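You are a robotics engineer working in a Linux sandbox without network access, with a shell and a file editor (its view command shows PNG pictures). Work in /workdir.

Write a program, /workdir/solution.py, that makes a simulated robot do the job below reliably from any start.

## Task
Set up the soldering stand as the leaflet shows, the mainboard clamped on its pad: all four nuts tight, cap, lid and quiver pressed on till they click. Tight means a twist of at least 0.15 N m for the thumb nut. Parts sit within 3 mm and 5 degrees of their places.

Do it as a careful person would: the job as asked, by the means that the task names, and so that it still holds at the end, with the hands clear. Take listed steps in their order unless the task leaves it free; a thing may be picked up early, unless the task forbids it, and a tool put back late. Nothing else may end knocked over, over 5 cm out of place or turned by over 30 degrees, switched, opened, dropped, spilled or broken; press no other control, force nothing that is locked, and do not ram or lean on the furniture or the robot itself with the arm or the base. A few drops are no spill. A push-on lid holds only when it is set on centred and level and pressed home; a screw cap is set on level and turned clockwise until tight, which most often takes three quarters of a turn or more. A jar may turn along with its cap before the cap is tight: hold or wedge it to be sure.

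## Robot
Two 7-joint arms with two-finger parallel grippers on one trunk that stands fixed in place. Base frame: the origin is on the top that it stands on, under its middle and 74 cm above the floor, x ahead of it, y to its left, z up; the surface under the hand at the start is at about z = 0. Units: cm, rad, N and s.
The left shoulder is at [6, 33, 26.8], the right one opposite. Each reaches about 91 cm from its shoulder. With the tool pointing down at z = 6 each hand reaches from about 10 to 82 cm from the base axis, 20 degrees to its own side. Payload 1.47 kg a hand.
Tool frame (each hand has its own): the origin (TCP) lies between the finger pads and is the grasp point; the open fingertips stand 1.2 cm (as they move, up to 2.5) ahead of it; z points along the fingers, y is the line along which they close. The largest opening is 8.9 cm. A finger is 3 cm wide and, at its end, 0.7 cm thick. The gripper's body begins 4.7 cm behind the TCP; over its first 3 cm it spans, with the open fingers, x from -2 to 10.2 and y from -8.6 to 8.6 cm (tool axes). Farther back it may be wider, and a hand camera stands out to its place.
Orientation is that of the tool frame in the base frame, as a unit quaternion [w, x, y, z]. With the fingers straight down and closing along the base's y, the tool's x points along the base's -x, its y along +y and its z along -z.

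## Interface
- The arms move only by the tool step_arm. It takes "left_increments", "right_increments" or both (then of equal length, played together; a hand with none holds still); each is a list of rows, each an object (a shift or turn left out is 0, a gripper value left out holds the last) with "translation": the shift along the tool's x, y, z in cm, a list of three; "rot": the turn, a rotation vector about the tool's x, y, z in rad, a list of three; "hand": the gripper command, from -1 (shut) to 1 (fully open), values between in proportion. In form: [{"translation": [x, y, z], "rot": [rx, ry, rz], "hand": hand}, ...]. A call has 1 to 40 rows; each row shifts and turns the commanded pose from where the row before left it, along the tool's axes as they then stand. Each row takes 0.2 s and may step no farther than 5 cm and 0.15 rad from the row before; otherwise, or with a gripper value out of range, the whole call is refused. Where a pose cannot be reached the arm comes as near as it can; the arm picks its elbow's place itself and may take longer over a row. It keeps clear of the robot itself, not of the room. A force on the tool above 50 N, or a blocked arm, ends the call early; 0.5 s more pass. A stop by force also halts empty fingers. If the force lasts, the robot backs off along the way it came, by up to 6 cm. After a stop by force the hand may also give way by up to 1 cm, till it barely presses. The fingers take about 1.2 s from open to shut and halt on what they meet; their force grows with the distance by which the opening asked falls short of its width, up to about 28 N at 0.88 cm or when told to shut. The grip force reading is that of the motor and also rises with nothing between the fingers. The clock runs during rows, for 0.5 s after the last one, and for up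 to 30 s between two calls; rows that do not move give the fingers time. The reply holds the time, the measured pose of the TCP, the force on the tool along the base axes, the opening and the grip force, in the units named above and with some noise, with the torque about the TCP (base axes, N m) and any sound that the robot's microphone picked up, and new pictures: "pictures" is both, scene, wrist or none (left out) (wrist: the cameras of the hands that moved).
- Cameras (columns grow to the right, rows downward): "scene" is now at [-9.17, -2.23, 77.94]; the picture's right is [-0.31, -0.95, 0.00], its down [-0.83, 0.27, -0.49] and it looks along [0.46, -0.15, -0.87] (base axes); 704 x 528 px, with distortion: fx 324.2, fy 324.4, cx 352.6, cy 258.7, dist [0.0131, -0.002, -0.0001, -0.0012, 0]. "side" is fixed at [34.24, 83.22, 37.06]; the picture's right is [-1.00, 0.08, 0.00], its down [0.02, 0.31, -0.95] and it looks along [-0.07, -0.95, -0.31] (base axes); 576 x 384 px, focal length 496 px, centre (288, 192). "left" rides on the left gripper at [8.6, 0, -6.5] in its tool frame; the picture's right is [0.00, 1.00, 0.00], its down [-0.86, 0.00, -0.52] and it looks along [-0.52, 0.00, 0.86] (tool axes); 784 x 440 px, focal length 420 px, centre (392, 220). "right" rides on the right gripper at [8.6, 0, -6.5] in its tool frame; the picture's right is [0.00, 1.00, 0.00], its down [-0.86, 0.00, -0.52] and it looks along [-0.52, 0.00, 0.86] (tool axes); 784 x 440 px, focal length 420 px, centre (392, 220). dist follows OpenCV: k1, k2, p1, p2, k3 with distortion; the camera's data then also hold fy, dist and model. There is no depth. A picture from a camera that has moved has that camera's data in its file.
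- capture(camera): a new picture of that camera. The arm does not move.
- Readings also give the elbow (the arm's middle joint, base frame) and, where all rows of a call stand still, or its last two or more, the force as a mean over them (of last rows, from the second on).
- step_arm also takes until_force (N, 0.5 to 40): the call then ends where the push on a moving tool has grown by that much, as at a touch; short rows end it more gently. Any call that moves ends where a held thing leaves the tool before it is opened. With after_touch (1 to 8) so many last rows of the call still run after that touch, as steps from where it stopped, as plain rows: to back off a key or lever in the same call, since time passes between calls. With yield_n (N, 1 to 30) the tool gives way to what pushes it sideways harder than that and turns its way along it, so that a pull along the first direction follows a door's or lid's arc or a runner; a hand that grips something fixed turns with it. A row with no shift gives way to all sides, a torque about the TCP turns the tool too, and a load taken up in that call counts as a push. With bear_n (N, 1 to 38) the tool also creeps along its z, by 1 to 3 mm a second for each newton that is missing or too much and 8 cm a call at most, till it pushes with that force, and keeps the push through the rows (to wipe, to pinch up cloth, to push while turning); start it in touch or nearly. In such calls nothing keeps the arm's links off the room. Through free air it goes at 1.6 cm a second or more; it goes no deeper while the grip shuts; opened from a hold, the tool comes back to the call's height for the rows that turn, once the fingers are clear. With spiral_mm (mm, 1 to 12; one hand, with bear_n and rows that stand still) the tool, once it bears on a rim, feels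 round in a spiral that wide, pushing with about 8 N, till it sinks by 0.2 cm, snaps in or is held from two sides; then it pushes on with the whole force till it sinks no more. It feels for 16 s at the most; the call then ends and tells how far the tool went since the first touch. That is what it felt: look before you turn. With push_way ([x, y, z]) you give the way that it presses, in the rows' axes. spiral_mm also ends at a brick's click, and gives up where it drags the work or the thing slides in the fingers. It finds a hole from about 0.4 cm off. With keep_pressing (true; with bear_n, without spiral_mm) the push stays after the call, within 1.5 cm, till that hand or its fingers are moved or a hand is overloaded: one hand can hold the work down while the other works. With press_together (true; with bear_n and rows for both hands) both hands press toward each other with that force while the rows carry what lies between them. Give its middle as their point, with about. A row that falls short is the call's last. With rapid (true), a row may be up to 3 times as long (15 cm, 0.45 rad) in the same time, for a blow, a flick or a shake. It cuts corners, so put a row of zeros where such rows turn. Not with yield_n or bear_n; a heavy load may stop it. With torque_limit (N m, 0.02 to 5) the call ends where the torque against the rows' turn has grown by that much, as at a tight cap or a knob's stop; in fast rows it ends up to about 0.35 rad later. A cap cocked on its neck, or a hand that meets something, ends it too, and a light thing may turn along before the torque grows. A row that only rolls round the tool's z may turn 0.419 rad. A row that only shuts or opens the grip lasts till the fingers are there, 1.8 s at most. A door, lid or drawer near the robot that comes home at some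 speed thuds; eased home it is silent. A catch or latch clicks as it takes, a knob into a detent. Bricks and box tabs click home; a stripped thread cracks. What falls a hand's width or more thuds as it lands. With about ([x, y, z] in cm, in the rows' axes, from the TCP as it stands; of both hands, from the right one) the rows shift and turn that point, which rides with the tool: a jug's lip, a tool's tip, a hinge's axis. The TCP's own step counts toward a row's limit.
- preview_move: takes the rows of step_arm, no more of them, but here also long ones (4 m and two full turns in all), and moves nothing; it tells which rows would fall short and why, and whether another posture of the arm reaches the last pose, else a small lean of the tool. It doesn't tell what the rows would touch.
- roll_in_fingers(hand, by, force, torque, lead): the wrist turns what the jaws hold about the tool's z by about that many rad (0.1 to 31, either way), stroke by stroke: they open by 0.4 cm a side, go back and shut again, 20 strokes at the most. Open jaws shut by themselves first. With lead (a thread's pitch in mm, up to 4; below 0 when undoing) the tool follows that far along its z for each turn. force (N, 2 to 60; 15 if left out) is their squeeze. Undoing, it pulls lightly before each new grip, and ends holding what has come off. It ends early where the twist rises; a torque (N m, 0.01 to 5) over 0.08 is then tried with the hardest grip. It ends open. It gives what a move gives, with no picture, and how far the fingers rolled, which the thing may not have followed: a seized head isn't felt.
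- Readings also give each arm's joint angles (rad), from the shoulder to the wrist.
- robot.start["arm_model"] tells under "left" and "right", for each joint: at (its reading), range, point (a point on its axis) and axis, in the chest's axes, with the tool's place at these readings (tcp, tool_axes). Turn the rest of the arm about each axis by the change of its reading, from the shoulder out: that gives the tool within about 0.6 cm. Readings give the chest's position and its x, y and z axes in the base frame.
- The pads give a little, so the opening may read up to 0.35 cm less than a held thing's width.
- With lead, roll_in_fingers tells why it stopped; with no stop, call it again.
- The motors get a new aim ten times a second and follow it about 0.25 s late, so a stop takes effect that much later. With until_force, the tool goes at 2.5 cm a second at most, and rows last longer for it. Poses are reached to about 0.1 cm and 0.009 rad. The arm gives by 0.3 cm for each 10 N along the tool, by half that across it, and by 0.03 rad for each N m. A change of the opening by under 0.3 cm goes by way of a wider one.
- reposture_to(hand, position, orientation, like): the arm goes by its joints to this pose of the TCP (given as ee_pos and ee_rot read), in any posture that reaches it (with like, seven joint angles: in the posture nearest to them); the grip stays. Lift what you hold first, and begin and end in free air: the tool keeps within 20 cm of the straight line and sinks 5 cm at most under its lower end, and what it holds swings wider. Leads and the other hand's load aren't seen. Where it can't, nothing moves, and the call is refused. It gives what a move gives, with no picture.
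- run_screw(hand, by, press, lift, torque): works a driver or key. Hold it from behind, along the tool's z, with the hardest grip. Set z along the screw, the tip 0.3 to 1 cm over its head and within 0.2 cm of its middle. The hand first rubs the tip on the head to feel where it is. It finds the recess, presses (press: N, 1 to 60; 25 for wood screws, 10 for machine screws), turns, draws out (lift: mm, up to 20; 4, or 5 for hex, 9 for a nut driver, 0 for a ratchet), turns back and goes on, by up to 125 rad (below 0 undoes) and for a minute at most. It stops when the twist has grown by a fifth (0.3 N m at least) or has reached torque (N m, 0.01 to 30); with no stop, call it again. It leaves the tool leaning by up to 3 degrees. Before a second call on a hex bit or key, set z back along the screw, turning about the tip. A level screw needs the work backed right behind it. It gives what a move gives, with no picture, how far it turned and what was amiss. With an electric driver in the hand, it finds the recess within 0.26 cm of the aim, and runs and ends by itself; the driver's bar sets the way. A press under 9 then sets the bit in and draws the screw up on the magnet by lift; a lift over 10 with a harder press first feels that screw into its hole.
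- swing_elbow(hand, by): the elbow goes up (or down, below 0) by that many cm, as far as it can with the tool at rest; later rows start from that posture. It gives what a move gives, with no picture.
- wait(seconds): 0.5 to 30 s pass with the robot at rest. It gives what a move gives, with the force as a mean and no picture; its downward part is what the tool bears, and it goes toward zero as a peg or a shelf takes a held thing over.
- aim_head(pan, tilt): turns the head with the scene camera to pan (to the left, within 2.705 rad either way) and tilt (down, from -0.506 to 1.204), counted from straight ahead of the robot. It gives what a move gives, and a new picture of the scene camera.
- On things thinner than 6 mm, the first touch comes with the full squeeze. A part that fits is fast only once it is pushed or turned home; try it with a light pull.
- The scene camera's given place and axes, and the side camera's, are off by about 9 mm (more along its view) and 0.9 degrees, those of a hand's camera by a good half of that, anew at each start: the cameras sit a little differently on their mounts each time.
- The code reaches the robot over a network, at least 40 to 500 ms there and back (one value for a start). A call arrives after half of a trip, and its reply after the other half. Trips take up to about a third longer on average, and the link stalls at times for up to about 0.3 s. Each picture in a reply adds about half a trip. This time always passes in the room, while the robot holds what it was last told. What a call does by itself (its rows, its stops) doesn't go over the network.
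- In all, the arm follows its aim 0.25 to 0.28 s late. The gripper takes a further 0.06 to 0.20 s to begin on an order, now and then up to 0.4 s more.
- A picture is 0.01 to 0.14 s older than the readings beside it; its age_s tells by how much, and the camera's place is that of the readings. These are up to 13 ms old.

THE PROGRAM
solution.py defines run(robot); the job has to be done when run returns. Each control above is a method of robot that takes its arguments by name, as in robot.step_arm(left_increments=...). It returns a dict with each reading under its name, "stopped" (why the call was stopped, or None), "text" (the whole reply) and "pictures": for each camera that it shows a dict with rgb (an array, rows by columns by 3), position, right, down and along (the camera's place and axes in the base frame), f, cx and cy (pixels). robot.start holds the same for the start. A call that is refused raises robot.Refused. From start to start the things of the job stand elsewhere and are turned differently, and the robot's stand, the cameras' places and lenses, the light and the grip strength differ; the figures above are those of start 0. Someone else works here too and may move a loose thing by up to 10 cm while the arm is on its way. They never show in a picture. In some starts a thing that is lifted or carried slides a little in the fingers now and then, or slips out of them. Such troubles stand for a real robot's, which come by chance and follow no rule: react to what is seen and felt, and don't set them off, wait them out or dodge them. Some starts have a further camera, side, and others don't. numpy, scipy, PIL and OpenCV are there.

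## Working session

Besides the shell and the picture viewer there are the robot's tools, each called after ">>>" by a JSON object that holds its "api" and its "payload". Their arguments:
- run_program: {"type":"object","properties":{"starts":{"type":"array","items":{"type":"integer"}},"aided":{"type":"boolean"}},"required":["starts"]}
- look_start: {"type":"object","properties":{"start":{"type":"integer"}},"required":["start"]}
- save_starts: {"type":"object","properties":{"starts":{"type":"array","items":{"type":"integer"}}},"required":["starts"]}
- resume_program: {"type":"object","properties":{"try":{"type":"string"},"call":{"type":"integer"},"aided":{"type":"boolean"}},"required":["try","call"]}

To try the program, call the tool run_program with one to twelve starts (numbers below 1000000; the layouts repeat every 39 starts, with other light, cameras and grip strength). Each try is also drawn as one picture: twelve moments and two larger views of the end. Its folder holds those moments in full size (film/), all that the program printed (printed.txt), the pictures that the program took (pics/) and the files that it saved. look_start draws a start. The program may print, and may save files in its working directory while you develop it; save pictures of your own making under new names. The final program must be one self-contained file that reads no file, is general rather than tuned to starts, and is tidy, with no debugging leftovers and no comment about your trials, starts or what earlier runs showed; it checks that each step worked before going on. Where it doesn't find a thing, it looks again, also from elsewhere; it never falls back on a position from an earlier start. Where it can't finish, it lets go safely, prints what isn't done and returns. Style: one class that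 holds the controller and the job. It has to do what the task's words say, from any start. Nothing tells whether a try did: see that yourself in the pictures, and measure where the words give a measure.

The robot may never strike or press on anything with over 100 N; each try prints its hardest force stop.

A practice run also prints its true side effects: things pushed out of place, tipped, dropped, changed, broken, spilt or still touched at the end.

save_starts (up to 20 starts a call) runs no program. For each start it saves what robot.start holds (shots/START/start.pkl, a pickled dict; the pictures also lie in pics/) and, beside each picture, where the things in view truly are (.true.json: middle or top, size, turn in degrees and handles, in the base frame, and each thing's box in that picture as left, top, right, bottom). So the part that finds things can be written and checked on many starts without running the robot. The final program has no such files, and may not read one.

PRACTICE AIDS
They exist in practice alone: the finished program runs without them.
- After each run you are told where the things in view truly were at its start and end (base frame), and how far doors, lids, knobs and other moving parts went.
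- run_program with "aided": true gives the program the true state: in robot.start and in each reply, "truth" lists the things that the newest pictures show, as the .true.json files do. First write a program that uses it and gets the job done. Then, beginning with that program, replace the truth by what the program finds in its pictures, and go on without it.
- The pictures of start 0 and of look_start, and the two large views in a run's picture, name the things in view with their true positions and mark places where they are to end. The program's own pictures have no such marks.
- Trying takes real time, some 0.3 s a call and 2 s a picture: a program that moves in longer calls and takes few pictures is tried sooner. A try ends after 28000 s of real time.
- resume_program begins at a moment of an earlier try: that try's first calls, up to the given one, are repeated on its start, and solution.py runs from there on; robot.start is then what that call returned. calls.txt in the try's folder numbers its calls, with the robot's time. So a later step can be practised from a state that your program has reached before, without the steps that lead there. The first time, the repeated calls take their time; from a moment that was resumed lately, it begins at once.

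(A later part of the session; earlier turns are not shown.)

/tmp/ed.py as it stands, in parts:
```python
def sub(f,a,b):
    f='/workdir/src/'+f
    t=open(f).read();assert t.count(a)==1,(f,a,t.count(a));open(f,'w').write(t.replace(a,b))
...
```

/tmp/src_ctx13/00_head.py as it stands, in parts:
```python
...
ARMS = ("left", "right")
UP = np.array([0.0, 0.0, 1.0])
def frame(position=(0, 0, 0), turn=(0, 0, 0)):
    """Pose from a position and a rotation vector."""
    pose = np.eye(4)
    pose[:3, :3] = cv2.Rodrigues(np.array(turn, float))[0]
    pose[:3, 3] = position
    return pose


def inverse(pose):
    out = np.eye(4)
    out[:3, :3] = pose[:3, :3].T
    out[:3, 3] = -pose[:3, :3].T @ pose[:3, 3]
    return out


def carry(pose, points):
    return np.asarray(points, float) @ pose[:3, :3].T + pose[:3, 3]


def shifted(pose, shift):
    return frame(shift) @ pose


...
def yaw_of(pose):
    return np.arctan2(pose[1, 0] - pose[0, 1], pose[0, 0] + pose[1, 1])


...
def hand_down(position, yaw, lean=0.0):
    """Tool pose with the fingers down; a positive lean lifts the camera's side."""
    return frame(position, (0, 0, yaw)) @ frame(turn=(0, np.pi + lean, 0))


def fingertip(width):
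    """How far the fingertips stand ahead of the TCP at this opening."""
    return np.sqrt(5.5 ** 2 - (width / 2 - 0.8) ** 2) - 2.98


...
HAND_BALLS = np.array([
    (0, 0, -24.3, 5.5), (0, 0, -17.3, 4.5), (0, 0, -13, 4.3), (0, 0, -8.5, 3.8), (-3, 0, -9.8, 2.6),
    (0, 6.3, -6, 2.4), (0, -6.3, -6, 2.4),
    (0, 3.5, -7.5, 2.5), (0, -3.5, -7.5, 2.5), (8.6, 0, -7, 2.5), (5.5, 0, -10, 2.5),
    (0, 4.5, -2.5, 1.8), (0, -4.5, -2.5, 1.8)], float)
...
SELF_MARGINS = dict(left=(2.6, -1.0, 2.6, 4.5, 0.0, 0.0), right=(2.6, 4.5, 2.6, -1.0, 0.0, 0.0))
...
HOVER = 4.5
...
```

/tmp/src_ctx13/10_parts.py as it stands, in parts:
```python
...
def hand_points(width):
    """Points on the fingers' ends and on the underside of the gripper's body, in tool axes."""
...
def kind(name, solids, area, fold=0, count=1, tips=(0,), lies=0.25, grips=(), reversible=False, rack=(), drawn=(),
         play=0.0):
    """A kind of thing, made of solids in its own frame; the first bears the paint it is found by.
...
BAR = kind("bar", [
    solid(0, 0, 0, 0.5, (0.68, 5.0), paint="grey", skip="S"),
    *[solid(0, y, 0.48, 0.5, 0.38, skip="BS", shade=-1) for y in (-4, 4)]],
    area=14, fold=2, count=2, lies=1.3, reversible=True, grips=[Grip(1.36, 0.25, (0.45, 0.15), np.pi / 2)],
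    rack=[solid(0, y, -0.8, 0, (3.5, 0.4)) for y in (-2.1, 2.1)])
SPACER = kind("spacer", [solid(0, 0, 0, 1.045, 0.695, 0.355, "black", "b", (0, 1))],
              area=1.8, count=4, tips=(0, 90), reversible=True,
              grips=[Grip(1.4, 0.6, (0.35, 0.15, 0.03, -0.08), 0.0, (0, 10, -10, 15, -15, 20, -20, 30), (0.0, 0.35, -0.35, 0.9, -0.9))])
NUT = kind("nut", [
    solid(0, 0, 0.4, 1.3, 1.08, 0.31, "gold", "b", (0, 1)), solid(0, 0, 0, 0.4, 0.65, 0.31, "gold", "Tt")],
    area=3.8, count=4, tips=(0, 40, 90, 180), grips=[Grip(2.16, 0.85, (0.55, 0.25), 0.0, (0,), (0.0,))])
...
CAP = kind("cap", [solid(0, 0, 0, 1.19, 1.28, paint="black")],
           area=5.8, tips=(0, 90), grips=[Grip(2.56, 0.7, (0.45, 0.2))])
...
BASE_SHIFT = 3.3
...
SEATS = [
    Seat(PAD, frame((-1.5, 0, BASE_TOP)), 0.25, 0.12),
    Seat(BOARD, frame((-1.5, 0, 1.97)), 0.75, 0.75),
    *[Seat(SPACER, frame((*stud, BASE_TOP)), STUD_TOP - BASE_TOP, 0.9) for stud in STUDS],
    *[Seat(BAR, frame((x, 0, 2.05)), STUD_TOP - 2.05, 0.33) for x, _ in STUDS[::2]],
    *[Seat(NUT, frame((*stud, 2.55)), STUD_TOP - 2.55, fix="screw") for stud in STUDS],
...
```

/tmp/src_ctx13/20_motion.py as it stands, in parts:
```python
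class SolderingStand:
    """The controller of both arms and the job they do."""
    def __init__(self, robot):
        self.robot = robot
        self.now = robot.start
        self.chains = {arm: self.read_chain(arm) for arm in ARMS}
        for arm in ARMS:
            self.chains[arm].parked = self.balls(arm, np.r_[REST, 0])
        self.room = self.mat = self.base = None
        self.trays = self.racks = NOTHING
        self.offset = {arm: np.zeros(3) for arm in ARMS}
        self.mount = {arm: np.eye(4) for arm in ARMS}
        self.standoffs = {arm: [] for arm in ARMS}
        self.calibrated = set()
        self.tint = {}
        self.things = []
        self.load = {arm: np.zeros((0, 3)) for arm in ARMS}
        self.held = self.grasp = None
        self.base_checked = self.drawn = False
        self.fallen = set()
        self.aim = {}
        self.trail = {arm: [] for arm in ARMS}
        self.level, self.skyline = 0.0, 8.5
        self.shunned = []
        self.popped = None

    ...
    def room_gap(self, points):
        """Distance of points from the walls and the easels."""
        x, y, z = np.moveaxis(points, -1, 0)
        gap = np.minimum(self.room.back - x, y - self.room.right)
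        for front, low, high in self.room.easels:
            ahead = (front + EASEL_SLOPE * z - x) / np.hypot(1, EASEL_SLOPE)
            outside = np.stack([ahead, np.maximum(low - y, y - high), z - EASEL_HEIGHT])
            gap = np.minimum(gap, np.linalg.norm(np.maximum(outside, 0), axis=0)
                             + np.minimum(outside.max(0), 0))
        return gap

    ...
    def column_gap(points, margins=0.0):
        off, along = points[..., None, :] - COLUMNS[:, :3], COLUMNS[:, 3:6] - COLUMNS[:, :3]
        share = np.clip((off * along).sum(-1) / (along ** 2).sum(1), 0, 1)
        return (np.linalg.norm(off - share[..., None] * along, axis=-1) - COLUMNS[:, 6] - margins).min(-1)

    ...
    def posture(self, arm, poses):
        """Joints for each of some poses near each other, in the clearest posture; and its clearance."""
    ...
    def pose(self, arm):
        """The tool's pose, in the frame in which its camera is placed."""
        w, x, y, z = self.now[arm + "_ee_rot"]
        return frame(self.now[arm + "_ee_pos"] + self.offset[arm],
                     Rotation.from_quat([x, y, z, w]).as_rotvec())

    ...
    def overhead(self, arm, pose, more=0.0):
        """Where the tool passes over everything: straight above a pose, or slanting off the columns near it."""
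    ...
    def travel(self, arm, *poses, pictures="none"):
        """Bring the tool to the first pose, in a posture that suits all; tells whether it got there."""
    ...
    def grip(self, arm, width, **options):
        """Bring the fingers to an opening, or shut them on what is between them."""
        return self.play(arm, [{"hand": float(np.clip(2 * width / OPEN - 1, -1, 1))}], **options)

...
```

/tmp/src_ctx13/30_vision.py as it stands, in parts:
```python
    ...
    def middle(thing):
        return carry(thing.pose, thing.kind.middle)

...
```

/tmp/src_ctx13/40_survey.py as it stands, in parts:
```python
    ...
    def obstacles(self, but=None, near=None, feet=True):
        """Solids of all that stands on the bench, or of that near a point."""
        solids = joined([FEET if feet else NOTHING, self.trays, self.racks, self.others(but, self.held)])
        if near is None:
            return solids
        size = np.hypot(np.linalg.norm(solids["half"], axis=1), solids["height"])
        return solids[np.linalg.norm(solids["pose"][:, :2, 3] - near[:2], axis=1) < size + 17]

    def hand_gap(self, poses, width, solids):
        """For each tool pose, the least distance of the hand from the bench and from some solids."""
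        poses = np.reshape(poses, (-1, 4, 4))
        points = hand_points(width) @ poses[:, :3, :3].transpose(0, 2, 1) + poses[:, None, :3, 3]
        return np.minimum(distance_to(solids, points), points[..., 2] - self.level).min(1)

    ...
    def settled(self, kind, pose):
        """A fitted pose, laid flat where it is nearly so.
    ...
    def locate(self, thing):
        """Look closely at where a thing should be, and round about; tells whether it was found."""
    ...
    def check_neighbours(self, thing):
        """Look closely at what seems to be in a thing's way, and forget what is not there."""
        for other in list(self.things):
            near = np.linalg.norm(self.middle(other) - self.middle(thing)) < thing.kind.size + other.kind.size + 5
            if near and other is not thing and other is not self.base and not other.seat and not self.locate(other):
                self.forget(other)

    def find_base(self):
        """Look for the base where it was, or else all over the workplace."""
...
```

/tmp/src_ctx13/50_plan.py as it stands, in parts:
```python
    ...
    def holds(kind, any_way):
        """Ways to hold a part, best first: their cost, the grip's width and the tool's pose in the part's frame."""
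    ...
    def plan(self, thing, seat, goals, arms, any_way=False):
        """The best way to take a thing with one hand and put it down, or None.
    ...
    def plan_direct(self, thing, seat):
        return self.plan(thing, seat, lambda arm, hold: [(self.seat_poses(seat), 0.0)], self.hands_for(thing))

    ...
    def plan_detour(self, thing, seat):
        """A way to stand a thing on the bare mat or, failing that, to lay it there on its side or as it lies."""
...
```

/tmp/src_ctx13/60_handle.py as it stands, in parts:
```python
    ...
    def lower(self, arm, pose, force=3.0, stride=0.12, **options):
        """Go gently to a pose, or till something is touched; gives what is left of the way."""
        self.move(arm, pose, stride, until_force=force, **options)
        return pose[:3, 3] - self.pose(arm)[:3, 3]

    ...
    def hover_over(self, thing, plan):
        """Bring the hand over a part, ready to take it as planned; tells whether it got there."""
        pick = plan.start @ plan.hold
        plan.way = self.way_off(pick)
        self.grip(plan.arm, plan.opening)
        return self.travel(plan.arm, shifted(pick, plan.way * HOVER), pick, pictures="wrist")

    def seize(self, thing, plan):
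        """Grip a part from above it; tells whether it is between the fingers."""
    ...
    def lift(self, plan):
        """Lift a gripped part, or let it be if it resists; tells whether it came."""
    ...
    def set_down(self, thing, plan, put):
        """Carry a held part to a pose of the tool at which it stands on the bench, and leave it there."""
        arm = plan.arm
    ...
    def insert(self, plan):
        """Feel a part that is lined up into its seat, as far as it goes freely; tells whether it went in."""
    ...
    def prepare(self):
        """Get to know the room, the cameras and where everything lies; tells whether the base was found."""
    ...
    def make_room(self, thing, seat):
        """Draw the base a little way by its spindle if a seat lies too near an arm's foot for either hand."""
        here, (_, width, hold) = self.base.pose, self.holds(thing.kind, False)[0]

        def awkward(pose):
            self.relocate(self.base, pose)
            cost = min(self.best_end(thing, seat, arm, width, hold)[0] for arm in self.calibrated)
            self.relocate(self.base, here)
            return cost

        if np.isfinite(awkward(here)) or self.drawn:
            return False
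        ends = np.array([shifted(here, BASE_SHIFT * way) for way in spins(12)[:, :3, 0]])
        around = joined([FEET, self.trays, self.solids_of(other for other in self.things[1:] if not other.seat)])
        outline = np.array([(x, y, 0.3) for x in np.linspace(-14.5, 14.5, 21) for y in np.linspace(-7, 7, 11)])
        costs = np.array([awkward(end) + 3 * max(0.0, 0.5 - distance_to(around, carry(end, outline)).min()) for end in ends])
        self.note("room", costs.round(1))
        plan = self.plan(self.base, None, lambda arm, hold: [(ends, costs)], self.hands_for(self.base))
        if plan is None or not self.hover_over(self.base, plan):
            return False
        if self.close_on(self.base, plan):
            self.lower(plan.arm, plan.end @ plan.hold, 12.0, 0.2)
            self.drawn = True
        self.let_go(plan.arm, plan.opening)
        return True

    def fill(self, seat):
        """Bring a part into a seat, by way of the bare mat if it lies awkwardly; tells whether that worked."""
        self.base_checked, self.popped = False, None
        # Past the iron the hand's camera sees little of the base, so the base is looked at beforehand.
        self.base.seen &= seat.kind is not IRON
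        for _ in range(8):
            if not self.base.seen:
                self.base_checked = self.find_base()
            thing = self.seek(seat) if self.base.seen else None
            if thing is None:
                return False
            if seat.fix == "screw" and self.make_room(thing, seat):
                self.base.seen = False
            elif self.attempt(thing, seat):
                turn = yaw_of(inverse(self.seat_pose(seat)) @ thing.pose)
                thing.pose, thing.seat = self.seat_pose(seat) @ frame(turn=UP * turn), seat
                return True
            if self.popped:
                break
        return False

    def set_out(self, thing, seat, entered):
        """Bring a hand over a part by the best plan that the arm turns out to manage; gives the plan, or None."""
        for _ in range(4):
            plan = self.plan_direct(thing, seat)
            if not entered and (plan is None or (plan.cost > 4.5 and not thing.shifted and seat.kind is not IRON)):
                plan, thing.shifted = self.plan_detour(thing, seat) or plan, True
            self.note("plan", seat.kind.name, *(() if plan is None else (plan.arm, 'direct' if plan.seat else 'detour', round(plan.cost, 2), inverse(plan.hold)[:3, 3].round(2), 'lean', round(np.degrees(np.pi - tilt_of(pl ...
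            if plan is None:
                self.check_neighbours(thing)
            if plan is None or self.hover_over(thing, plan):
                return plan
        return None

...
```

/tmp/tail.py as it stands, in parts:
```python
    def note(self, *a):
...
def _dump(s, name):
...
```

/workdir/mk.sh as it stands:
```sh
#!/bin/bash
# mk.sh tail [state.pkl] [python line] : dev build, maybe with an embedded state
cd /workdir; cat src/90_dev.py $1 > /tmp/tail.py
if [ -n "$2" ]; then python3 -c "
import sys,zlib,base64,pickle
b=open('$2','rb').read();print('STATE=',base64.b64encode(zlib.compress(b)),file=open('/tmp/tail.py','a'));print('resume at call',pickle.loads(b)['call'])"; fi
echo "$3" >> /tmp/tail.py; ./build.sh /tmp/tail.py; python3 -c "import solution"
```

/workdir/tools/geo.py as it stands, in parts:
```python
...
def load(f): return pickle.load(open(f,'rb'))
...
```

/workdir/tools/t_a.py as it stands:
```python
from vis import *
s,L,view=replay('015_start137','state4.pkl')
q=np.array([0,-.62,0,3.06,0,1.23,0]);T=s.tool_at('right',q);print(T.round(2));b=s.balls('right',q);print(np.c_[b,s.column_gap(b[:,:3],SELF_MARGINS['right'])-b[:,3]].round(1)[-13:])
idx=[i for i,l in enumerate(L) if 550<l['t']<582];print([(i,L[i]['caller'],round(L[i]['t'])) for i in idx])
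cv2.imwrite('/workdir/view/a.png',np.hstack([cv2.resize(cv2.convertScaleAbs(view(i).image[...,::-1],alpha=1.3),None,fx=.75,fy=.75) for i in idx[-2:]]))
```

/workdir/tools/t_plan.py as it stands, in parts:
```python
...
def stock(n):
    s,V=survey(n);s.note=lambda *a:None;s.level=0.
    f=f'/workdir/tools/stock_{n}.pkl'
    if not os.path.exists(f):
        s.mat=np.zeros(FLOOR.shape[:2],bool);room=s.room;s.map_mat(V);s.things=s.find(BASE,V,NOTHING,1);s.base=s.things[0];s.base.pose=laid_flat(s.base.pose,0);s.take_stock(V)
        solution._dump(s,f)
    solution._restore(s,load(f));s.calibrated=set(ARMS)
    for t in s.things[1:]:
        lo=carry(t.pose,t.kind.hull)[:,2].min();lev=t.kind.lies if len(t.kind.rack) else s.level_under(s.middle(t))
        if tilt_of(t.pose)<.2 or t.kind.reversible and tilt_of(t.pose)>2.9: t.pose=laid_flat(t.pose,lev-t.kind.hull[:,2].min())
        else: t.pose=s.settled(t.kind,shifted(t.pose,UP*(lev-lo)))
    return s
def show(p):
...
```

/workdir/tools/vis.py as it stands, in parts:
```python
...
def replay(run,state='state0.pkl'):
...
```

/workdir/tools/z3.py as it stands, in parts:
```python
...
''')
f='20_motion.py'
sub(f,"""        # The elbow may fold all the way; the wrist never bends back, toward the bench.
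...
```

```bash
cd /workdir; cat src/00_head.py
```

```text
"""Set up the soldering stand as its leaflet shows.

The head camera measures the room; the hand cameras find the parts by colour
and fit solid models to their edges.  Lengths are cm, angles rad, forces N, and
poses are 4 x 4 matrices in the robot's base frame unless said otherwise.
"""
import re
from collections import namedtuple
from itertools import product
from types import SimpleNamespace

import cv2
import numpy as np
from scipy import ndimage
from scipy.spatial.transform import Rotation

ARMS = ("left", "right")
UP = np.array([0.0, 0.0, 1.0])


def frame(position=(0, 0, 0), turn=(0, 0, 0)):
    """Pose from a position and a rotation vector."""
    pose = np.eye(4)
    pose[:3, :3] = cv2.Rodrigues(np.array(turn, float))[0]
    pose[:3, 3] = position
    return pose


def inverse(pose):
    out = np.eye(4)
    out[:3, :3] = pose[:3, :3].T
    out[:3, 3] = -pose[:3, :3].T @ pose[:3, 3]
    return out


def carry(pose, points):
    return np.asarray(points, float) @ pose[:3, :3].T + pose[:3, 3]


def shifted(pose, shift):
    return frame(shift) @ pose


def turn_of(pose):
    return Rotation.from_matrix(pose[:3, :3]).as_rotvec()


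def unit(vector):
    return vector / (np.linalg.norm(vector, axis=-1, keepdims=True) + 1e-12)


def wrap(angle):
    return (angle + np.pi) % (2 * np.pi) - np.pi


def tilt_of(pose):
    return np.arccos(np.clip(pose[2, 2], -1, 1))


def yaw_of(pose):
    return np.arctan2(pose[1, 0] - pose[0, 1], pose[0, 0] + pose[1, 1])


def laid_flat(pose, height):
    return frame((*pose[:2, 3], height), UP * yaw_of(pose))


def spins(count):
    """So many even turns about z."""
    return np.array([frame(turn=2 * np.pi * k / count * UP) for k in range(count)])


def hand_down(position, yaw, lean=0.0):
    """Tool pose with the fingers down; a positive lean lifts the camera's side."""
    return frame(position, (0, 0, yaw)) @ frame(turn=(0, np.pi + lean, 0))


def fingertip(width):
    """How far the fingertips stand ahead of the TCP at this opening."""
    return np.sqrt(5.5 ** 2 - (width / 2 - 0.8) ** 2) - 2.98


# ---------------------------------------------------------------- the robot

OPEN = 8.88
CAMERA_LEAN = np.arctan2(0.5167, 0.8562)
CAMERA_MOUNT = (frame((8.62, 0, -6.55), (0, -CAMERA_LEAN, 0))
                @ frame(turn=(0, 0, np.pi / 2)))
REST = (0.0, -0.5, 0.0, 1.65, 0.0, 2.0)
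# Families of postures, by the angle of the third joint.  To reach near the shoulder the
# upper arm also leans back by a given angle, and the elbow folds out to the side.
SWIVELS = [(angle, None) for angle in (0.0, 0.5, -0.5, 1.0, -1.0)]
FOLDS = [(-1.3, back) for back in (-1.0, -1.25, -1.5)]

# Balls (x, y, z, radius) that cover the links.  Those of the arm are given by
# link for the upright arm, from the shoulder; those of the hand in tool axes.
LINK_BALLS = {
    2: [(0, 0, 12, 7.5), (0, 0, 21, 7.0)],
    3: [(5.25, 0, 29.3, 9.5)],
    4: [(-1, 0, 37, 7.5), (-2.5, 0, 46, 5.5), (-2.5, 0, 55, 6.0)],
    5: [(-2.5, 0, 63.6, 7.5)],
}
HAND_BALLS = np.array([
    (0, 0, -24.3, 5.5), (0, 0, -17.3, 4.5), (0, 0, -13, 4.3), (0, 0, -8.5, 3.8), (-3, 0, -9.8, 2.6),
    (0, 6.3, -6, 2.4), (0, -6.3, -6, 2.4),
    (0, 3.5, -7.5, 2.5), (0, -3.5, -7.5, 2.5), (8.6, 0, -7, 2.5), (5.5, 0, -10, 2.5),
    (0, 4.5, -2.5, 1.8), (0, -4.5, -2.5, 1.8)], float)
# Capsules (from, to, radius): the foot and shoulder of each arm, and the head's column.
COLUMNS = np.array([(6, 33, 0, 6, 33, 20, 5.3), (6, 33, 24, 6, 33, 27, 7.5),
                    (6, -33, 0, 6, -33, 20, 5.3), (6, -33, 24, 6, -33, 27, 7.5),
                    (0, 0, 0, 0, 0, 8, 7.0), (0, 0, 10, -14, 0, 75, 3.5)])
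# The robot keeps each arm so much farther from these than the balls need; likewise
# either hand from the shoulders, and one arm from the other.
SELF_MARGINS = dict(left=(2.6, -1.0, 2.6, 4.5, 0.0, 0.0), right=(2.6, 4.5, 2.6, -1.0, 0.0, 0.0))
SHOULDER_MARGINS = (0.0, 1.0, 0.0, 1.0, 0.0, 0.0)
ARM_MARGIN = 4.0
# An easel leans back by this much for each cm of its height.
EASEL_SLOPE, EASEL_HEIGHT = 0.46, 32.0

BENCH_WIDTH = 116.0
SWEEPS = (0.0, -11.0, 9.0)
HOVER = 4.5
SLANTS = np.vstack([np.zeros(3), 0.4 * spins(12)[:, :3, 0], 0.8 * spins(12)[:, :3, 0]])
CARRY_HEIGHTS = (4.4, 5.8, 7.2, 9.0)
LIKELY, SURE = 0.4, 0.56
# A model is compared with a picture on so many cells each way, and slid across it by so many.
CELLS, SLIDE = 20, 9
FLOOR = np.stack(np.meshgrid(np.arange(-8, 100, 0.5), np.arange(-110, 110, 0.5), [0.0], indexing="ij"), -1)[:, :, 0]
```

```bash
cd /workdir/tools; cat > /tmp/a.py <<'E'
import sys; sys.path.insert(0,'/workdir/tools')
from t_rec import *
for f in sorted(glob.glob('/workdir/runs/02[457]_start*/state0.pkl')):
    r=load(f)['room'];n=int(f.split('start')[1].split('/')[0]);print(n,n%39,r['back'],r['right'],np.round(r['easels'],1).tolist())
s,L,view=replay('027_start269','state7.pkl');s.note=lambda *a:None;seat=SEATS[7];s.shunned=[]
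t=[t for t in s.things if t.kind is BAR and t.seat is None][0]
t.pose=s.settled(BAR,frame((48.71,15.52,1.32),UP*yaw_of(t.pose)))
cost,width,hold=[h for h in s.holds(BAR,False) if h[0]>1.2][0]
poses=(t.pose@BAR.same@hold)[:2]
balls = HAND_BALLS[:, :3] @ poses[:, :3, :3].transpose(0, 2, 1) + poses[:, None, :3, 3]
print((s.room_gap(balls)-HAND_BALLS[:,3]).round(1))
m=(s.mat*255).astype(np.uint8)[::-1,::-1]
cv2.imwrite('/workdir/view/a.png',cv2.resize(m,None,fx=2,fy=2,interpolation=cv2.INTER_NEAREST))
E
python3 /tmp/a.py
```

```text
179 23 75.5 -64.0 [[54.0, -17.5, 24.0], [53.5, 61.0, 105.0]]
180 24 75.5 -55.5 [[53.5, -13.0, 29.0], [52.0, 70.0, 109.5]]
182 26 74.5 -75.0 [[54.0, -33.0, 9.5], [54.5, 51.0, 96.0]]
185 29 74.5 -54.0 [[53.5, -13.0, 29.0], [52.0, 69.0, 109.5]]
186 30 70.0 -70.0 [[48.5, -40.0, 2.0], [50.0, 55.0, 99.5]]
187 31 76.0 -54.5 [[54.0, -13.0, 29.5], [52.5, 71.5, 109.5]]
189 33 74.0 -74.0 [[53.0, -32.5, 10.0], [52.0, 50.0, 91.0]]
190 34 75.0 -64.0 [[53.5, -23.0, 18.0], [54.0, 61.0, 105.5]]
191 35 75.0 -74.0 [[53.5, -20.5, 20.5], [53.0, 49.0, 92.0]]
192 36 74.5 -54.0 [[53.0, -12.5, 29.0], [52.5, 69.5, 109.5]]
193 37 75.0 -54.5 [[54.0, -13.0, 28.0], [52.5, 69.0, 109.5]]
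194 38 75.0 -79.0 [[54.0, -41.5, -0.5], [56.0, 47.0, 92.0]]
197 2 69.5 -80.0 [[48.5, -38.0, 3.5], [50.5, 47.0, 92.5]]
199 4 71.0 -89.0 [[49.5, -46.5, -5.5], [50.5, 37.0, 83.0]]
202 7 76.0 -90.0 [[54.5, -48.0, -6.5], [53.5, 35.5, 78.0]]
203 8 74.5 -89.5 [[53.5, -50.5, -9.0], [54.0, 35.5, 79.0]]
208 13 76.0 -65.0 [[54.5, -23.0, 19.0], [52.5, 61.0, 105.5]]
213 18 65.0 -79.0 [[43.0, -37.5, 3.5], [46.0, 44.5, 88.0]]
215 20 70.5 -99.0 [[49.0, -57.5, -15.5], [48.0, 24.0, 65.5]]
216 21 75.0 -54.0 [[53.0, -12.5, 29.0], [52.0, 70.0, 109.5]]
218 23 75.0 -64.0 [[53.5, -18.0, 23.5], [54.0, 63.0, 109.5]]
220 25 69.5 -69.0 [[48.0, -27.5, 13.5], [48.5, 54.5, 98.5]]
223 28 66.0 -84.5 [[44.0, -43.0, -2.0], [45.5, 41.0, 86.0]]
227 32 74.5 -93.0 [[54.0, -53.5, -11.5], [54.0, 31.0, 75.5]]
234 0 75.0 -79.0 [[53.6, -38.0, 3.0], [53.0, 45.5, 88.0]]
235 1 74.0 -65.0 [[53.0, -23.5, 18.0], [53.0, 60.5, 104.5]]
237 3 75.0 -64.5 [[53.5, -23.0, 19.5], [53.0, 61.5, 106.0]]
247 13 75.0 -65.0 [[53.7, -23.0, 18.5], [53.0, 59.0, 99.5]]
249 15 75.0 -54.5 [[53.5, -12.5, 29.0], [52.0, 69.5, 109.5]]
254 20 70.0 -99.0 [[48.5, -58.0, -16.0], [48.5, 25.0, 69.0]]
261 27 74.5 -54.5 [[53.5, -13.0, 28.5], [52.0, 69.0, 107.5]]
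262 28 66.0 -84.0 [[43.5, -42.5, -3.0], [44.5, 42.5, 88.0]]
267 33 75.0 -75.0 [[53.5, -32.5, 10.0], [54.5, 49.5, 93.5]]
268 34 74.0 -65.0 [[53.0, -23.5, 18.5], [50.5, 59.0, 99.5]]
269 35 75.0 -75.0 [[53.0, -21.5, 21.0], [54.0, 49.5, 92.5]]
271 37 75.0 -54.5 [[53.5, -13.0, 28.5], [56.0, 70.0, 109.5]]
[[10.2  8.3  6.7  5.3  7.1 11.4 -0.1  9.4  3.   5.9  7.2  8.9  0.7]
 [10.2  8.3  6.7  5.3  7.  -0.1 11.4  3.   9.4  6.6  7.3  0.7  8.9]]
```

View /workdir/view/a.png

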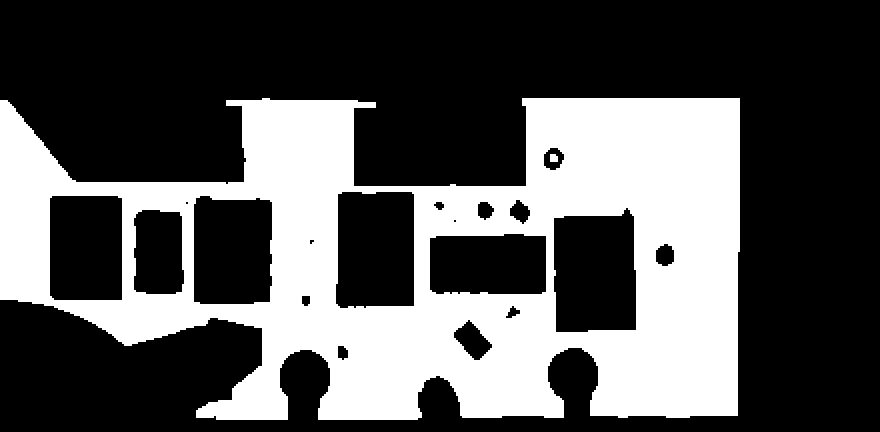

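```bash
cd /workdir; sed -n 128,170p src/10_parts.py; awk '/^#(139|14[0-9]|15[0-2]|18[7-9]|19[0-9]|20[6-9]|21[0-6]) /' runs/027_start254/log.txt | cut -c1-250
```

```text
def fingers(width, margin=0.0):
    """The fingers at an opening, in tool axes."""
    tip = fingertip(width)
    return joined(solid(0, side * (width + thick) / 2, -5.0, end + margin, (1.5 + margin, thick / 2 + margin))
                  for side in (-1, 1) for thick, end in ((0.7, tip), (1.3, tip - 2.2)))


def hand_points(width):
    """Points on the fingers' ends and on the underside of the gripper's body, in tool axes."""
    tip = fingertip(width)
    ends = [(x, side * (width / 2 + out), tip - back) for x in np.linspace(-1.5, 1.5, 7) for side in (-1, 1)
            for back, thick in ((0, 0.7), (1.1, 0.7), (2.2, 1.25), (4.0, 1.4)) for out in (0, thick)]
    body = [(x, y, -4.7) for x in (-2, 0, 2) for y in np.linspace(-1, 1, 9) * (4.5 + width / 2.2)]
    body += [(x, y, -4.7) for x in (4, 6, 8, 10.2) for y in (-2.5, 0, 2.5)]
    body += [(x, y, z) for x, z in ((4.3, -11), (4.3, -14), (-3.5, -7.9), (-5.3, -7.9), (-5.3, -11.7), (-4.3, -14))
             for y in (-2.2, 0, 2.2)]
    return np.array(ends + body, float)


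# ---------------------------------------------------------------- the things

# A colour is told by its logarithms, counted from the mat's: red and blue against
# green, cool (blue against red), light, and glint (light against its surroundings).
SOFTNESS = dict(red=0.06, blue=0.06, cool=0.04, light=0.2, glint=0.2)
PAINTS = {
    "mat": [dict(red=(-0.1, 0.09), blue=(-0.12, 0.1), light=(-0.8, 0.5))],
    "white": [dict(red=(0.11, 0.36), blue=(-0.05, 0.24), light=(0.25, 9))],
    "slate": [dict(red=(0.07, 0.3), blue=(0.08, 0.35), cool=(-0.05, 0.2), light=(-0.8, 0.5))],
    "grey": [dict(red=(0.09, 0.26), cool=(-0.1, 0.1), light=(-0.25, 0.5))],
    "black": [dict(red=(-0.1, 0.45), blue=(-0.22, 0.3), light=(-9, -0.7)),
              dict(red=(0.1, 0.3), blue=(0.06, 0.25), light=(-9, -0.25))],
    "board": [dict(red=(-2, 0.6), blue=(0.08, 2), cool=(-0.09, 2), light=(-9, 0.4)), dict(light=(-9, -0.4))],
    "red": [dict(red=(0.7, 9), blue=(-0.5, 0.3))],
    "orange": [dict(red=(0.38, 9), blue=(-9, -0.08))],
    "gold": [dict(red=(0.25, 0.7), blue=(-9, -0.22)), dict(red=(0.11, 0.4), blue=(-9, 0.16), light=(0.45, 9), glint=(0.55, 9))],
    "yellow": [dict(red=(0.12, 0.43), blue=(-9, -0.55), light=(-0.4, 9))],
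    "blue": [dict(red=(-9, 0.12), blue=(0.35, 9))],
    "green": [dict(red=(-9, -0.22), blue=(-9, -0.1))],
}
FEET = joined(solid(6, y, 0, 15, 7.4) for y in (33, -33))
BASE_TOP, TRAY_TOP = 1.0, 0.5
STUDS = [(-1.5 + x, y) for x in (-2.8, 2.8) for y in (-4.0, 4.0)]
STUD_TOP = 3.25
#139 t327.7 step_arm r n1 grip<hover_over<set_out<atte {} -> [18.51, -25.27, 8.98] F[0.1, 0.7, 0.2] w2.77 g0.0 q[0.82, -0.04, 0.1, 2.67, -0.23, 1.4, 2.99] | None | 
#140 t329.0 step_arm r n3 rise<approach<travel<hover_o {} -> [22.67, -25.27, 14.09] F[-1.0, 1.3, -0.6] w2.77 g0.1 q[0.77, -0.1, 0.07, 2.55, -0.29, 1.56, 2.89] | None | 
#141 t333.0 reposture_to r n0 swing<assume<approach<travel {} -> [21.46, -33.46, 14.03] F[-0.2, -0.5, 0.1] w2.77 g0.1 q[0.38, -0.57, -0.4, 2.78, -0.15, 1.43, 0.19] | None | 
#142 t334.3 step_arm r n3 approach<travel<hover_over<s {} -> [16.9, -33.26, 8.5] F[-0.3, -0.2, 0.9] w2.77 g0.1 q[0.33, -0.62, -0.41, 3.0, -0.2, 1.27, 0.2] | None | right hand out of reach, approached as far as the arm can: row 3 (row 3: the arm would
#143 t356.2 step_arm r n1 grip<hover_over<set_out<atte {} -> [16.87, -33.35, 8.52] F[-0.5, -0.7, 0.5] w2.77 g0.1 q[0.32, -0.62, -0.41, 3.0, -0.2, 1.27, 0.2] | None | 
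#144 t357.5 step_arm r n3 rise<approach<travel<hover_o {} -> [21.16, -33.16, 13.93] F[0.9, -0.1, 0.6] w2.77 g0.1 q[0.37, -0.57, -0.38, 2.79, -0.14, 1.43, 0.19] | None | 
#145 t360.2 reposture_to r n0 swing<assume<approach<travel {} -> [22.0, -33.63, 23.74] F[0.2, 1.1, -0.1] w2.77 g0.2 q[-0.3, -0.24, 0.54, 2.39, -0.14, 1.93, -1.34] | None | 
#146 t362.9 reposture_to r n0 swing<assume<approach<travel {} -> [22.08, -33.42, 14.05] F[0.0, 0.0, -0.2] w2.77 g0.1 q[-1.39, 0.3, 1.37, 2.44, -0.14, 1.71, -2.91] | None | 
#147 t364.2 step_arm r n3 approach<travel<hover_over<s {} -> [17.09, -33.43, 7.88] F[-0.1, 0.0, -0.8] w2.77 g0.1 q[-1.4, 0.48, 1.3, 2.62, -0.3, 1.52, -2.77] | None | right hand out of reach, approached as far as the arm can: row 3 (row 3: the arm wou
#148 t365.8 step_arm r n8 lower<close_on<seize<attempt {'until_force': 4.0} -> [17.11, -33.36, 6.96] F[-0.1, 0.3, 0.4] w2.77 g0.1 q[-1.35, 0.51, 1.24, 2.62, -0.33, 1.49, -2.75] | None | right hand out of reach, approached as far as the arm can: row 4
#149 t373.7 step_arm r n36 lower<close_on<seize<attempt {'until_force': 3.0} -> [17.14, -33.26, 3.56] F[-1.0, -1.4, 0.7] w2.77 g0.0 q[-1.21, 0.62, 1.06, 2.6, -0.43, 1.42, -2.67] | None | 
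#150 t376.0 step_arm r n8 lower<push<close_on<seize<at {'until_force': 3.0} -> [17.14, -33.3, 3.15] F[0.5, -0.4, 0.9] w2.77 g0.0 q[-1.2, 0.64, 1.04, 2.59, -0.44, 1.41, -2.66] | None | 
#151 t377.1 step_arm r n1 grip<let_go<seize<attempt<fi {} -> [17.14, -33.31, 3.07] F[-0.2, -0.1, -1.2] w2.77 g0.0 q[-1.2, 0.64, 1.04, 2.59, -0.44, 1.41, -2.66] | None | 
#152 t378.0 step_arm r n5 let_go<seize<attempt<fill<_f {} -> [17.11, -33.29, 3.69] F[1.0, -0.7, -0.2] w2.77 g0.1 q[-1.22, 0.62, 1.07, 2.6, -0.43, 1.42, -2.68] | None | right hand out of reach, approached as far as the arm can: row 1 (row 1: the arm w
#187 t469.8 step_arm r n1 grip<hover_over<set_out<atte {} -> [18.1, -25.05, 9.02] F[-0.6, 0.2, 0.2] w2.81 g0.0 q[0.88, -0.04, 0.06, 2.67, -0.22, 1.4, 3.0] | None | 
#188 t471.1 step_arm r n3 rise<approach<travel<hover_o {} -> [22.09, -24.84, 14.18] F[0.4, -0.9, -0.7] w2.81 g0.1 q[0.83, -0.11, 0.03, 2.55, -0.28, 1.57, 2.91] | None | 
#189 t475.0 reposture_to r n0 swing<assume<approach<travel {} -> [21.4, -33.48, 14.1] F[0.3, -1.1, -0.3] w2.81 g0.1 q[0.38, -0.57, -0.4, 2.78, -0.15, 1.43, 0.19] | None | 
#190 t476.3 step_arm r n3 approach<travel<hover_over<s {} -> [16.78, -33.66, 8.26] F[0.0, 0.0, 0.4] w2.81 g0.1 q[0.32, -0.61, -0.42, 3.0, -0.22, 1.26, 0.19] | None | right hand out of reach, approached as far as the arm can: row 3 (row 3: the arm wou
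#191 t477.4 step_arm r n8 lower<close_on<seize<attempt {'until_force': 4.0} -> [16.78, -33.55, 8.13] F[0.7, 0.3, -0.3] w2.81 g0.0 q[0.32, -0.61, -0.42, 3.0, -0.22, 1.26, 0.19] | None | right hand out of reach, approached as far as the arm can: row 1 
#192 t486.1 step_arm r n40 lower<close_on<seize<attempt {'until_force': 3.0} -> [16.75, -33.33, 5.18] F[0.4, -0.7, 0.0] w2.81 g0.1 q[0.34, -0.48, -0.44, 3.03, -0.21, 1.09, 0.17] | None | 
#193 t487.5 step_arm r n3 lower<close_on<seize<attempt {'until_force': 3.0} -> [16.8, -33.2, 4.79] F[0.1, -0.1, 0.7] w2.81 g0.1 q[0.34, -0.46, -0.45, 3.03, -0.21, 1.07, 0.17] | None | 
#194 t491.2 step_arm r n15 lower<push<close_on<seize<at {'until_force': 3.0} -> [16.81, -33.14, 2.96] F[-0.1, -0.9, -0.5] w2.81 g0.1 q[0.36, -0.35, -0.46, 3.04, -0.19, 0.96, 0.15] | None | 
#195 t492.9 step_arm r n1 grip<close_on<seize<attempt< {} -> [17.03, -33.13, 3.07] F[0.6, 0.3, 3.3] w0.01 g22.2 q[0.37, -0.35, -0.46, 3.04, -0.19, 0.96, 0.15] | None | 
#196 t494.3 step_arm r n1 grip<let_go<seize<attempt<fi {} -> [16.89, -33.18, 2.95] F[-0.3, 0.3, 0.3] w2.79 g0.1 q[0.36, -0.35, -0.47, 3.04, -0.19, 0.96, 0.15] | None | 
#197 t496.0 step_arm r n5 let_go<seize<attempt<fill<_f {} -> [16.99, -33.23, 7.38] F[0.3, 0.7, -1.0] w2.79 g0.0 q[0.32, -0.57, -0.41, 3.0, -0.2, 1.21, 0.18] | None | 
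#198 t497.6 step_arm r n3 rise<views_from<views_on<loc {} -> [22.21, -33.06, 13.84] F[-0.3, 0.1, 0.5] w2.79 g0.0 q[0.39, -0.53, -0.4, 2.76, -0.14, 1.41, 0.18] | None | 
#199 t499.3 step_arm r n1 grip<views_from<views_on<loc {} -> [22.24, -33.05, 13.87] F[-0.5, 0.0, -0.5] w8.85 g0.0 q[0.39, -0.53, -0.4, 2.76, -0.14, 1.41, 0.18] | None | 
#206 t537.8 step_arm r n1 grip<hover_over<set_out<atte {} -> [18.49, -25.2, 8.93] F[-0.6, -0.2, 1.0] w2.84 g0.1 q[0.8, -0.04, 0.13, 2.67, -0.23, 1.39, 2.99] | None | 
#207 t539.1 step_arm r n3 rise<approach<travel<hover_o {} -> [22.33, -25.32, 13.92] F[0.5, 1.1, 0.0] w2.84 g0.0 q[0.76, -0.11, 0.09, 2.56, -0.29, 1.55, 2.89] | None | 
#208 t543.3 reposture_to r n0 swing<assume<approach<travel {} -> [22.99, -26.38, 23.11] F[0.1, -0.3, -0.2] w2.84 g0.0 q[0.38, -0.01, 0.3, 2.28, -0.22, 2.0, 0.02] | None | q[0.38, -0.01, 0.3, 2.28, -0.22, 2.0, 0.02] LIKE[-0.13, -0.02, 0.82, 2.28, -0.2
#209 t547.5 reposture_to r n0 swing<assume<approach<travel {} -> [22.01, -33.24, 14.07] F[0.0, 0.3, 0.2] w2.84 g0.0 q[-1.37, 0.28, 1.37, 2.44, -0.14, 1.71, -2.91] | None | 
#210 t548.9 step_arm r n3 approach<travel<hover_over<s {} -> [17.14, -33.21, 7.83] F[-0.9, 0.1, -0.2] w2.84 g0.1 q[-1.37, 0.47, 1.29, 2.62, -0.3, 1.51, -2.77] | None | right hand out of reach, approached as far as the arm can: row 3 (row 3: the arm w
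#211 t550.5 step_arm r n8 lower<close_on<seize<attempt {'until_force': 4.0} -> [17.07, -33.01, 6.61] F[0.0, 0.5, 0.8] w2.84 g0.1 q[-1.31, 0.51, 1.22, 2.62, -0.33, 1.48, -2.74] | None | right hand out of reach, approached as far as the arm can: row 4 
#212 t558.7 step_arm r n33 lower<close_on<seize<attempt {'until_force': 3.0} -> [17.07, -33.09, 3.97] F[0.5, 0.8, -0.2] w2.84 g0.0 q[-0.49, 0.28, 0.45, 2.62, -0.1, 1.32, -3.04] | None | 
#213 t561.9 step_arm r n11 lower<push<close_on<seize<at {'until_force': 3.0} -> [17.02, -33.11, 2.74] F[0.6, -0.3, -0.4] w2.84 g0.1 q[-0.42, 0.32, 0.38, 2.62, -0.1, 1.28, -3.04] | None | 
#214 t563.4 step_arm r n1 grip<close_on<seize<attempt< {} -> [17.04, -33.13, 2.73] F[0.0, 0.0, -0.5] w0.02 g20.3 q[-0.42, 0.32, 0.38, 2.62, -0.1, 1.28, -3.04] | None | 
#215 t565.0 step_arm r n1 grip<let_go<seize<attempt<fi {} -> [17.04, -33.13, 2.73] F[-0.5, 0.1, 0.4] w2.81 g0.1 q[-0.42, 0.32, 0.38, 2.62, -0.1, 1.28, -3.04] | None | 
#216 t565.9 step_arm r n5 let_go<seize<attempt<fill<_f {} -> [16.98, -33.2, 3.25] F[-0.7, 0.2, 0.6] w2.81 g0.0 q[-0.42, 0.3, 0.38, 2.62, -0.1, 1.29, -3.05] | None | right hand out of reach, approached as far as the arm can: row 1 (row 1: the arm woul
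```

```bash
cd /workdir/tools; cat > /tmp/e1.py <<'E'
import sys; sys.path.insert(0,'/workdir/tools')
from ed import *
sub('20_motion.py','ahead = (front + EASEL_SLOPE * z - x)','ahead = (front + self.leeway + EASEL_SLOPE * z - x)')
sub('20_motion.py','self.level, self.skyline = 0.0, 8.5','self.level, self.skyline, self.leeway = 0.0, 8.5, 0.0')
sub('60_handle.py','''            if plan is None:
                self.check_neighbours(thing)
''','''            if plan is None:
                self.check_neighbours(thing)
                self.leeway = min(self.leeway + 0.5, EASEL_LEEWAY)
''')
sub('60_handle.py','self.base_checked, self.popped = False, None','self.base_checked, self.popped, self.leeway = False, None, 0.0')
sub('00_head.py','''# An easel leans back by this much for each cm of its height.
EASEL_SLOPE, EASEL_HEIGHT = 0.46, 32.0
''','''# An easel leans back by this much for each cm of its height.  For a part that
# cannot be had otherwise, the hand may feel its way so much nearer to it.
EASEL_SLOPE, EASEL_HEIGHT, EASEL_LEEWAY = 0.46, 32.0, 1.5
''')
sub('60_handle.py','''            self.lower(plan.arm, plan.end @ plan.hold, 12.0, 0.2)
            self.drawn = True
''','''            left = self.lower(plan.arm, plan.end @ plan.hold, 30.0, 0.2)
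            self.drawn = np.linalg.norm(left) < BASE_SHIFT / 2
''')
E
cat ed.py; python3 /tmp/e1.py; cd ..; ./mk.sh ex8.py "" "TCAP=2900;SCAP=600"; cd tools; cat > /tmp/a.py <<'E'
import sys; sys.path.insert(0,'/workdir/tools')
from t_rec import *
s,L,view=replay('027_start269','state7.pkl');s.note=lambda *a:None;seat=SEATS[7];s.shunned=[];s.leeway=.5
t=[t for t in s.things if t.kind is BAR and t.seat is None][0]
t.pose=s.settled(BAR,frame((48.71,15.52,1.32),UP*yaw_of(t.pose)))
print(show(s.plan_direct(t,seat)))
s,L,view=replay('027_start254','state4.pkl');s.note=lambda *a:None;seat=SEATS[4];s.shunned=[]
t=min([t for t in s.things if t.kind is SPACER and t.seat is None],key=lambda t:np.linalg.norm(t.pose[:2,3]-(15.4,-33.2)))
t.pose=s.settled(SPACER,frame((15.4,-33.2,0.05)));print(t.pose[:3,3],s.level,[ (o.kind.name,o.pose[:2,3].round(1)) for o in s.things if np.linalg.norm(o.pose[:2,3]-t.pose[:2,3])<20])
here=s.obstacles(t,s.middle(t),feet=False)
for lean in (-10,-15,-20,-25,-30):
  for off in (-0.7,-0.35,0,0.35):
    hold=hand_down(UP*.6,0,np.radians(lean))@frame((-off,0,0.0-fingertip(1.4)))
    # lower till the lowest finger corner is .1 over the mat
    for spin in (0,12):
      p=t.pose@SPACER.same[spin]@hold
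      if p[0,2]>0: continue
      pts=carry(p,hand_points(1.4));p=shifted(p,UP*(s.level+.1-pts[:,2].min()));pts=carry(p,hand_points(2.1))
      R=np.linalg.norm(pts[:,:2]-(6,-33),axis=1)
      inner=(inverse(p)@t.pose)
      # height of the tip edge over the spacer's centre
      a,b=carry(p,[(-1.5,0,fingertip(1.4)),(1.5,0,fingertip(1.4))]);h=a[2]+(b[2]-a[2])*(15.4-a[0])/(b[0]-a[0])
      balls=carry(p,HAND_BALLS[:,:3])
      out=[]
      for arm in ARMS:
        g=(s.column_gap(balls,SELF_MARGINS[arm])-HAND_BALLS[:,3]);hov=shifted(p,UP*HOVER)
        out.append((arm,round(g.min(),1),int(g.argmin()),round(s.posture(arm,[s.overhead(arm,hov),hov,p])[1],1),round(s.posture(arm,[p])[1],1)))
      print(lean,off,'Rtip',R[:112].min().round(2),'Rbody',R[112:].min().round(2),'h',round(h-s.level,2),'gap',s.hand_gap(p,2.1,here).round(2),out)
E
python3 /tmp/a.py
```

```text
def sub(f,a,b):
    f='/workdir/src/'+f
    t=open(f).read();assert t.count(a)==1,(f,a,t.count(a));open(f,'w').write(t.replace(a,b))
def between(f,a,b,new):
    f='/workdir/src/'+f
    t=open(f).read();assert t.count(a)==1,(f,a,t.count(a));i=t.index(a);j=t.index(b,i+len(a)) if b else len(t);open(f,'w').write(t[:i]+new+t[j:])
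l c3.5 sl[0, 0]
[ 15.4  -33.2    0.05] 0.05467973568978557 [('base', array([ 28.3, -37.1])), ('spacer', array([ 15.4, -33.2])), ('pad', array([ 28.3, -35.6])), ('mainboard', array([ 28.3, -35.6])), ('spacer', array([ 24.2, -32.8])), ('spacer', array([ 32.2, -32.8]))]
-10 -0.7 Rtip 8.68 Rbody 6.68 h 0.48 gap [0.1] [('left', np.float64(-2.8), 0, 0.0, 0.0), ('right', np.float64(-1.2), 4, 0.0, 0.0)]
-10 -0.35 Rtip 8.34 Rbody 6.34 h 0.42 gap [0.1] [('left', np.float64(-3.1), 0, 0.0, 0.0), ('right', np.float64(-1.6), 4, 0.0, 0.0)]
-10 0 Rtip 7.99 Rbody 5.99 h 0.36 gap [0.1] [('left', np.float64(-3.4), 0, 0.0, 0.0), ('right', np.float64(-1.9), 4, 0.0, 0.0)]
-10 0.35 Rtip 7.65 Rbody 5.65 h 0.3 gap [0.1] [('left', np.float64(-3.8), 0, 0.0, 0.0), ('right', np.float64(-2.3), 4, 0.0, 0.0)]
-15 -0.7 Rtip 8.69 Rbody 7.66 h 0.67 gap [0.1] [('left', np.float64(-0.7), 1, 0.0, 0.0), ('right', np.float64(-0.1), 4, 0.0, 0.0)]
-15 -0.35 Rtip 8.36 Rbody 7.32 h 0.58 gap [0.1] [('left', np.float64(-1.0), 1, 0.0, 0.0), ('right', np.float64(-0.5), 4, 0.0, 0.0)]
-15 0 Rtip 8.02 Rbody 6.98 h 0.49 gap [0.1] [('left', np.float64(-1.3), 1, 0.0, 0.0), ('right', np.float64(-0.8), 4, 0.0, 0.0)]
-15 0.35 Rtip 7.69 Rbody 6.64 h 0.4 gap [0.1] [('left', np.float64(-1.7), 1, 0.0, 0.0), ('right', np.float64(-1.1), 4, 0.0, 0.0)]
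-20 -0.7 Rtip 8.72 Rbody 8.64 h 0.85 gap [0.1] [('left', np.float64(1.0), 4, 0.0, np.float64(1.0)), ('right', np.float64(1.0), 4, np.float64(1.0), np.float64(1.0))]
-20 -0.35 Rtip 8.39 Rbody 8.31 h 0.73 gap [0.1] [('left', np.float64(0.6), 4, 0.0, np.float64(0.6)), ('right', np.float64(0.6), 4, np.float64(0.6), np.float64(0.6))]
-20 0 Rtip 8.06 Rbody 7.99 h 0.61 gap [0.1] [('left', np.float64(0.3), 4, 0.0, np.float64(0.3)), ('right', np.float64(0.3), 4, np.float64(0.3), np.float64(0.3))]
-20 0.35 Rtip 7.74 Rbody 7.66 h 0.49 gap [0.1] [('left', np.float64(-0.0), 4, 0.0, 0.0), ('right', np.float64(-0.0), 4, 0.0, 0.0)]
-25 -0.7 Rtip 8.74 Rbody 9.64 h 1.03 gap [0.1] [('left', np.float64(1.9), 4, 0.0, np.float64(1.3)), ('right', np.float64(2.0), 4, np.float64(1.8), np.float64(1.8))]
-25 -0.35 Rtip 8.43 Rbody 9.32 h 0.88 gap [0.1] [('left', np.float64(1.7), 4, 0.0, np.float64(1.0)), ('right', np.float64(1.7), 4, np.float64(1.5), np.float64(1.5))]
-25 0 Rtip 8.11 Rbody 9.0 h 0.73 gap [0.1] [('left', np.float64(1.4), 4, 0.0, np.float64(0.8)), ('right', np.float64(1.4), 4, np.float64(1.2), np.float64(1.2))]
-25 0.35 Rtip 7.8 Rbody 8.68 h 0.59 gap [0.1] [('left', np.float64(1.1), 4, 0.0, np.float64(0.5)), ('right', np.float64(1.1), 4, np.float64(0.9), np.float64(0.9))]
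-30 -0.7 Rtip 8.77 Rbody 10.63 h 1.2 gap [-0.02] [('left', np.float64(2.8), 4, 0.0, np.float64(1.9)), ('right', np.float64(3.1), 4, np.float64(3.1), np.float64(3.1))]
-30 -0.35 Rtip 8.47 Rbody 10.32 h 1.03 gap [-0.02] [('left', np.float64(2.6), 4, 0.0, np.float64(1.6)), ('right', np.float64(2.8), 4, np.float64(2.8), np.float64(2.8))]
-30 0 Rtip 8.17 Rbody 10.02 h 0.85 gap [0.1] [('left', np.float64(2.4), 4, 0.0, np.float64(2.4)), ('right', np.float64(2.5), 4, np.float64(2.5), np.float64(2.5))]
-30 0.35 Rtip 7.87 Rbody 9.72 h 0.68 gap [0.1] [('left', np.float64(2.1), 4, 0.0, np.float64(2.1)), ('right', np.float64(2.2), 4, np.float64(2.2), np.float64(2.2))]
```

```bash
cd /workdir; cat > ex10.py <<'E'
def run(robot):
    s=SolderingStand(robot);s.cap=420
    try:
        s.prepare();_dump(s,'state0.pkl')
        if s.base.pose[1,3]>-30:
            seat=SEATS[10];thing=[t for t in s.things if t.kind is NUT][0]
            for t in s.things[1:]:
                pass
            s.note('made',s.make_room(thing,seat),s.drawn);s.find_base()
        else:
            seat=SEATS[4];thing=min([t for t in s.things if t.kind is SPACER],key=lambda t:np.linalg.norm(t.pose[:2,3]-(15.4,-33.2)))
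            s.locate(thing);plan=s.plan_detour(thing,seat);arm=plan.arm;pick=plan.start@plan.hold
            s.note('plan',arm,inverse(plan.hold)[:3,3].round(2),pick.round(2).tolist())
            s.travel(arm,shifted(pick,(2.5,0,3.0)),pick)
            for w in (2.8,5.0,7.0,8.8):
                s.grip(arm,w)
                for dz in (0,-2.9):
                    rows=s.rows(s.pose(arm),shifted(s.pose(arm),(0,0,dz)),9)+[{'translation':(np.array([-4.5,0,0])@s.pose(arm)[:3,:3]).tolist()}]
                    r=robot.preview_move(**{arm+'_increments':rows})
                    print(w,dz,s.pose(arm)[:3,3].round(2),[l for l in r['text'].split('\n') if 'short' in l or 'reach' in l][:2],flush=True)
            plan.opening=7.0
            ok=s.hover_over(thing,plan);s.note('hover',ok)
            ok=ok and s.seize(thing,plan);s.note('seize',ok,s.width(arm))
            if ok and s.lift(plan): s.set_down(thing,plan,plan.end@plan.hold)
            s.locate(thing)
    except TimeoutError: s.note('RESULT TIME CAP')
    finally: print(' '*3000)
E
./mk.sh ex10.py
```

```text
(no output)
```

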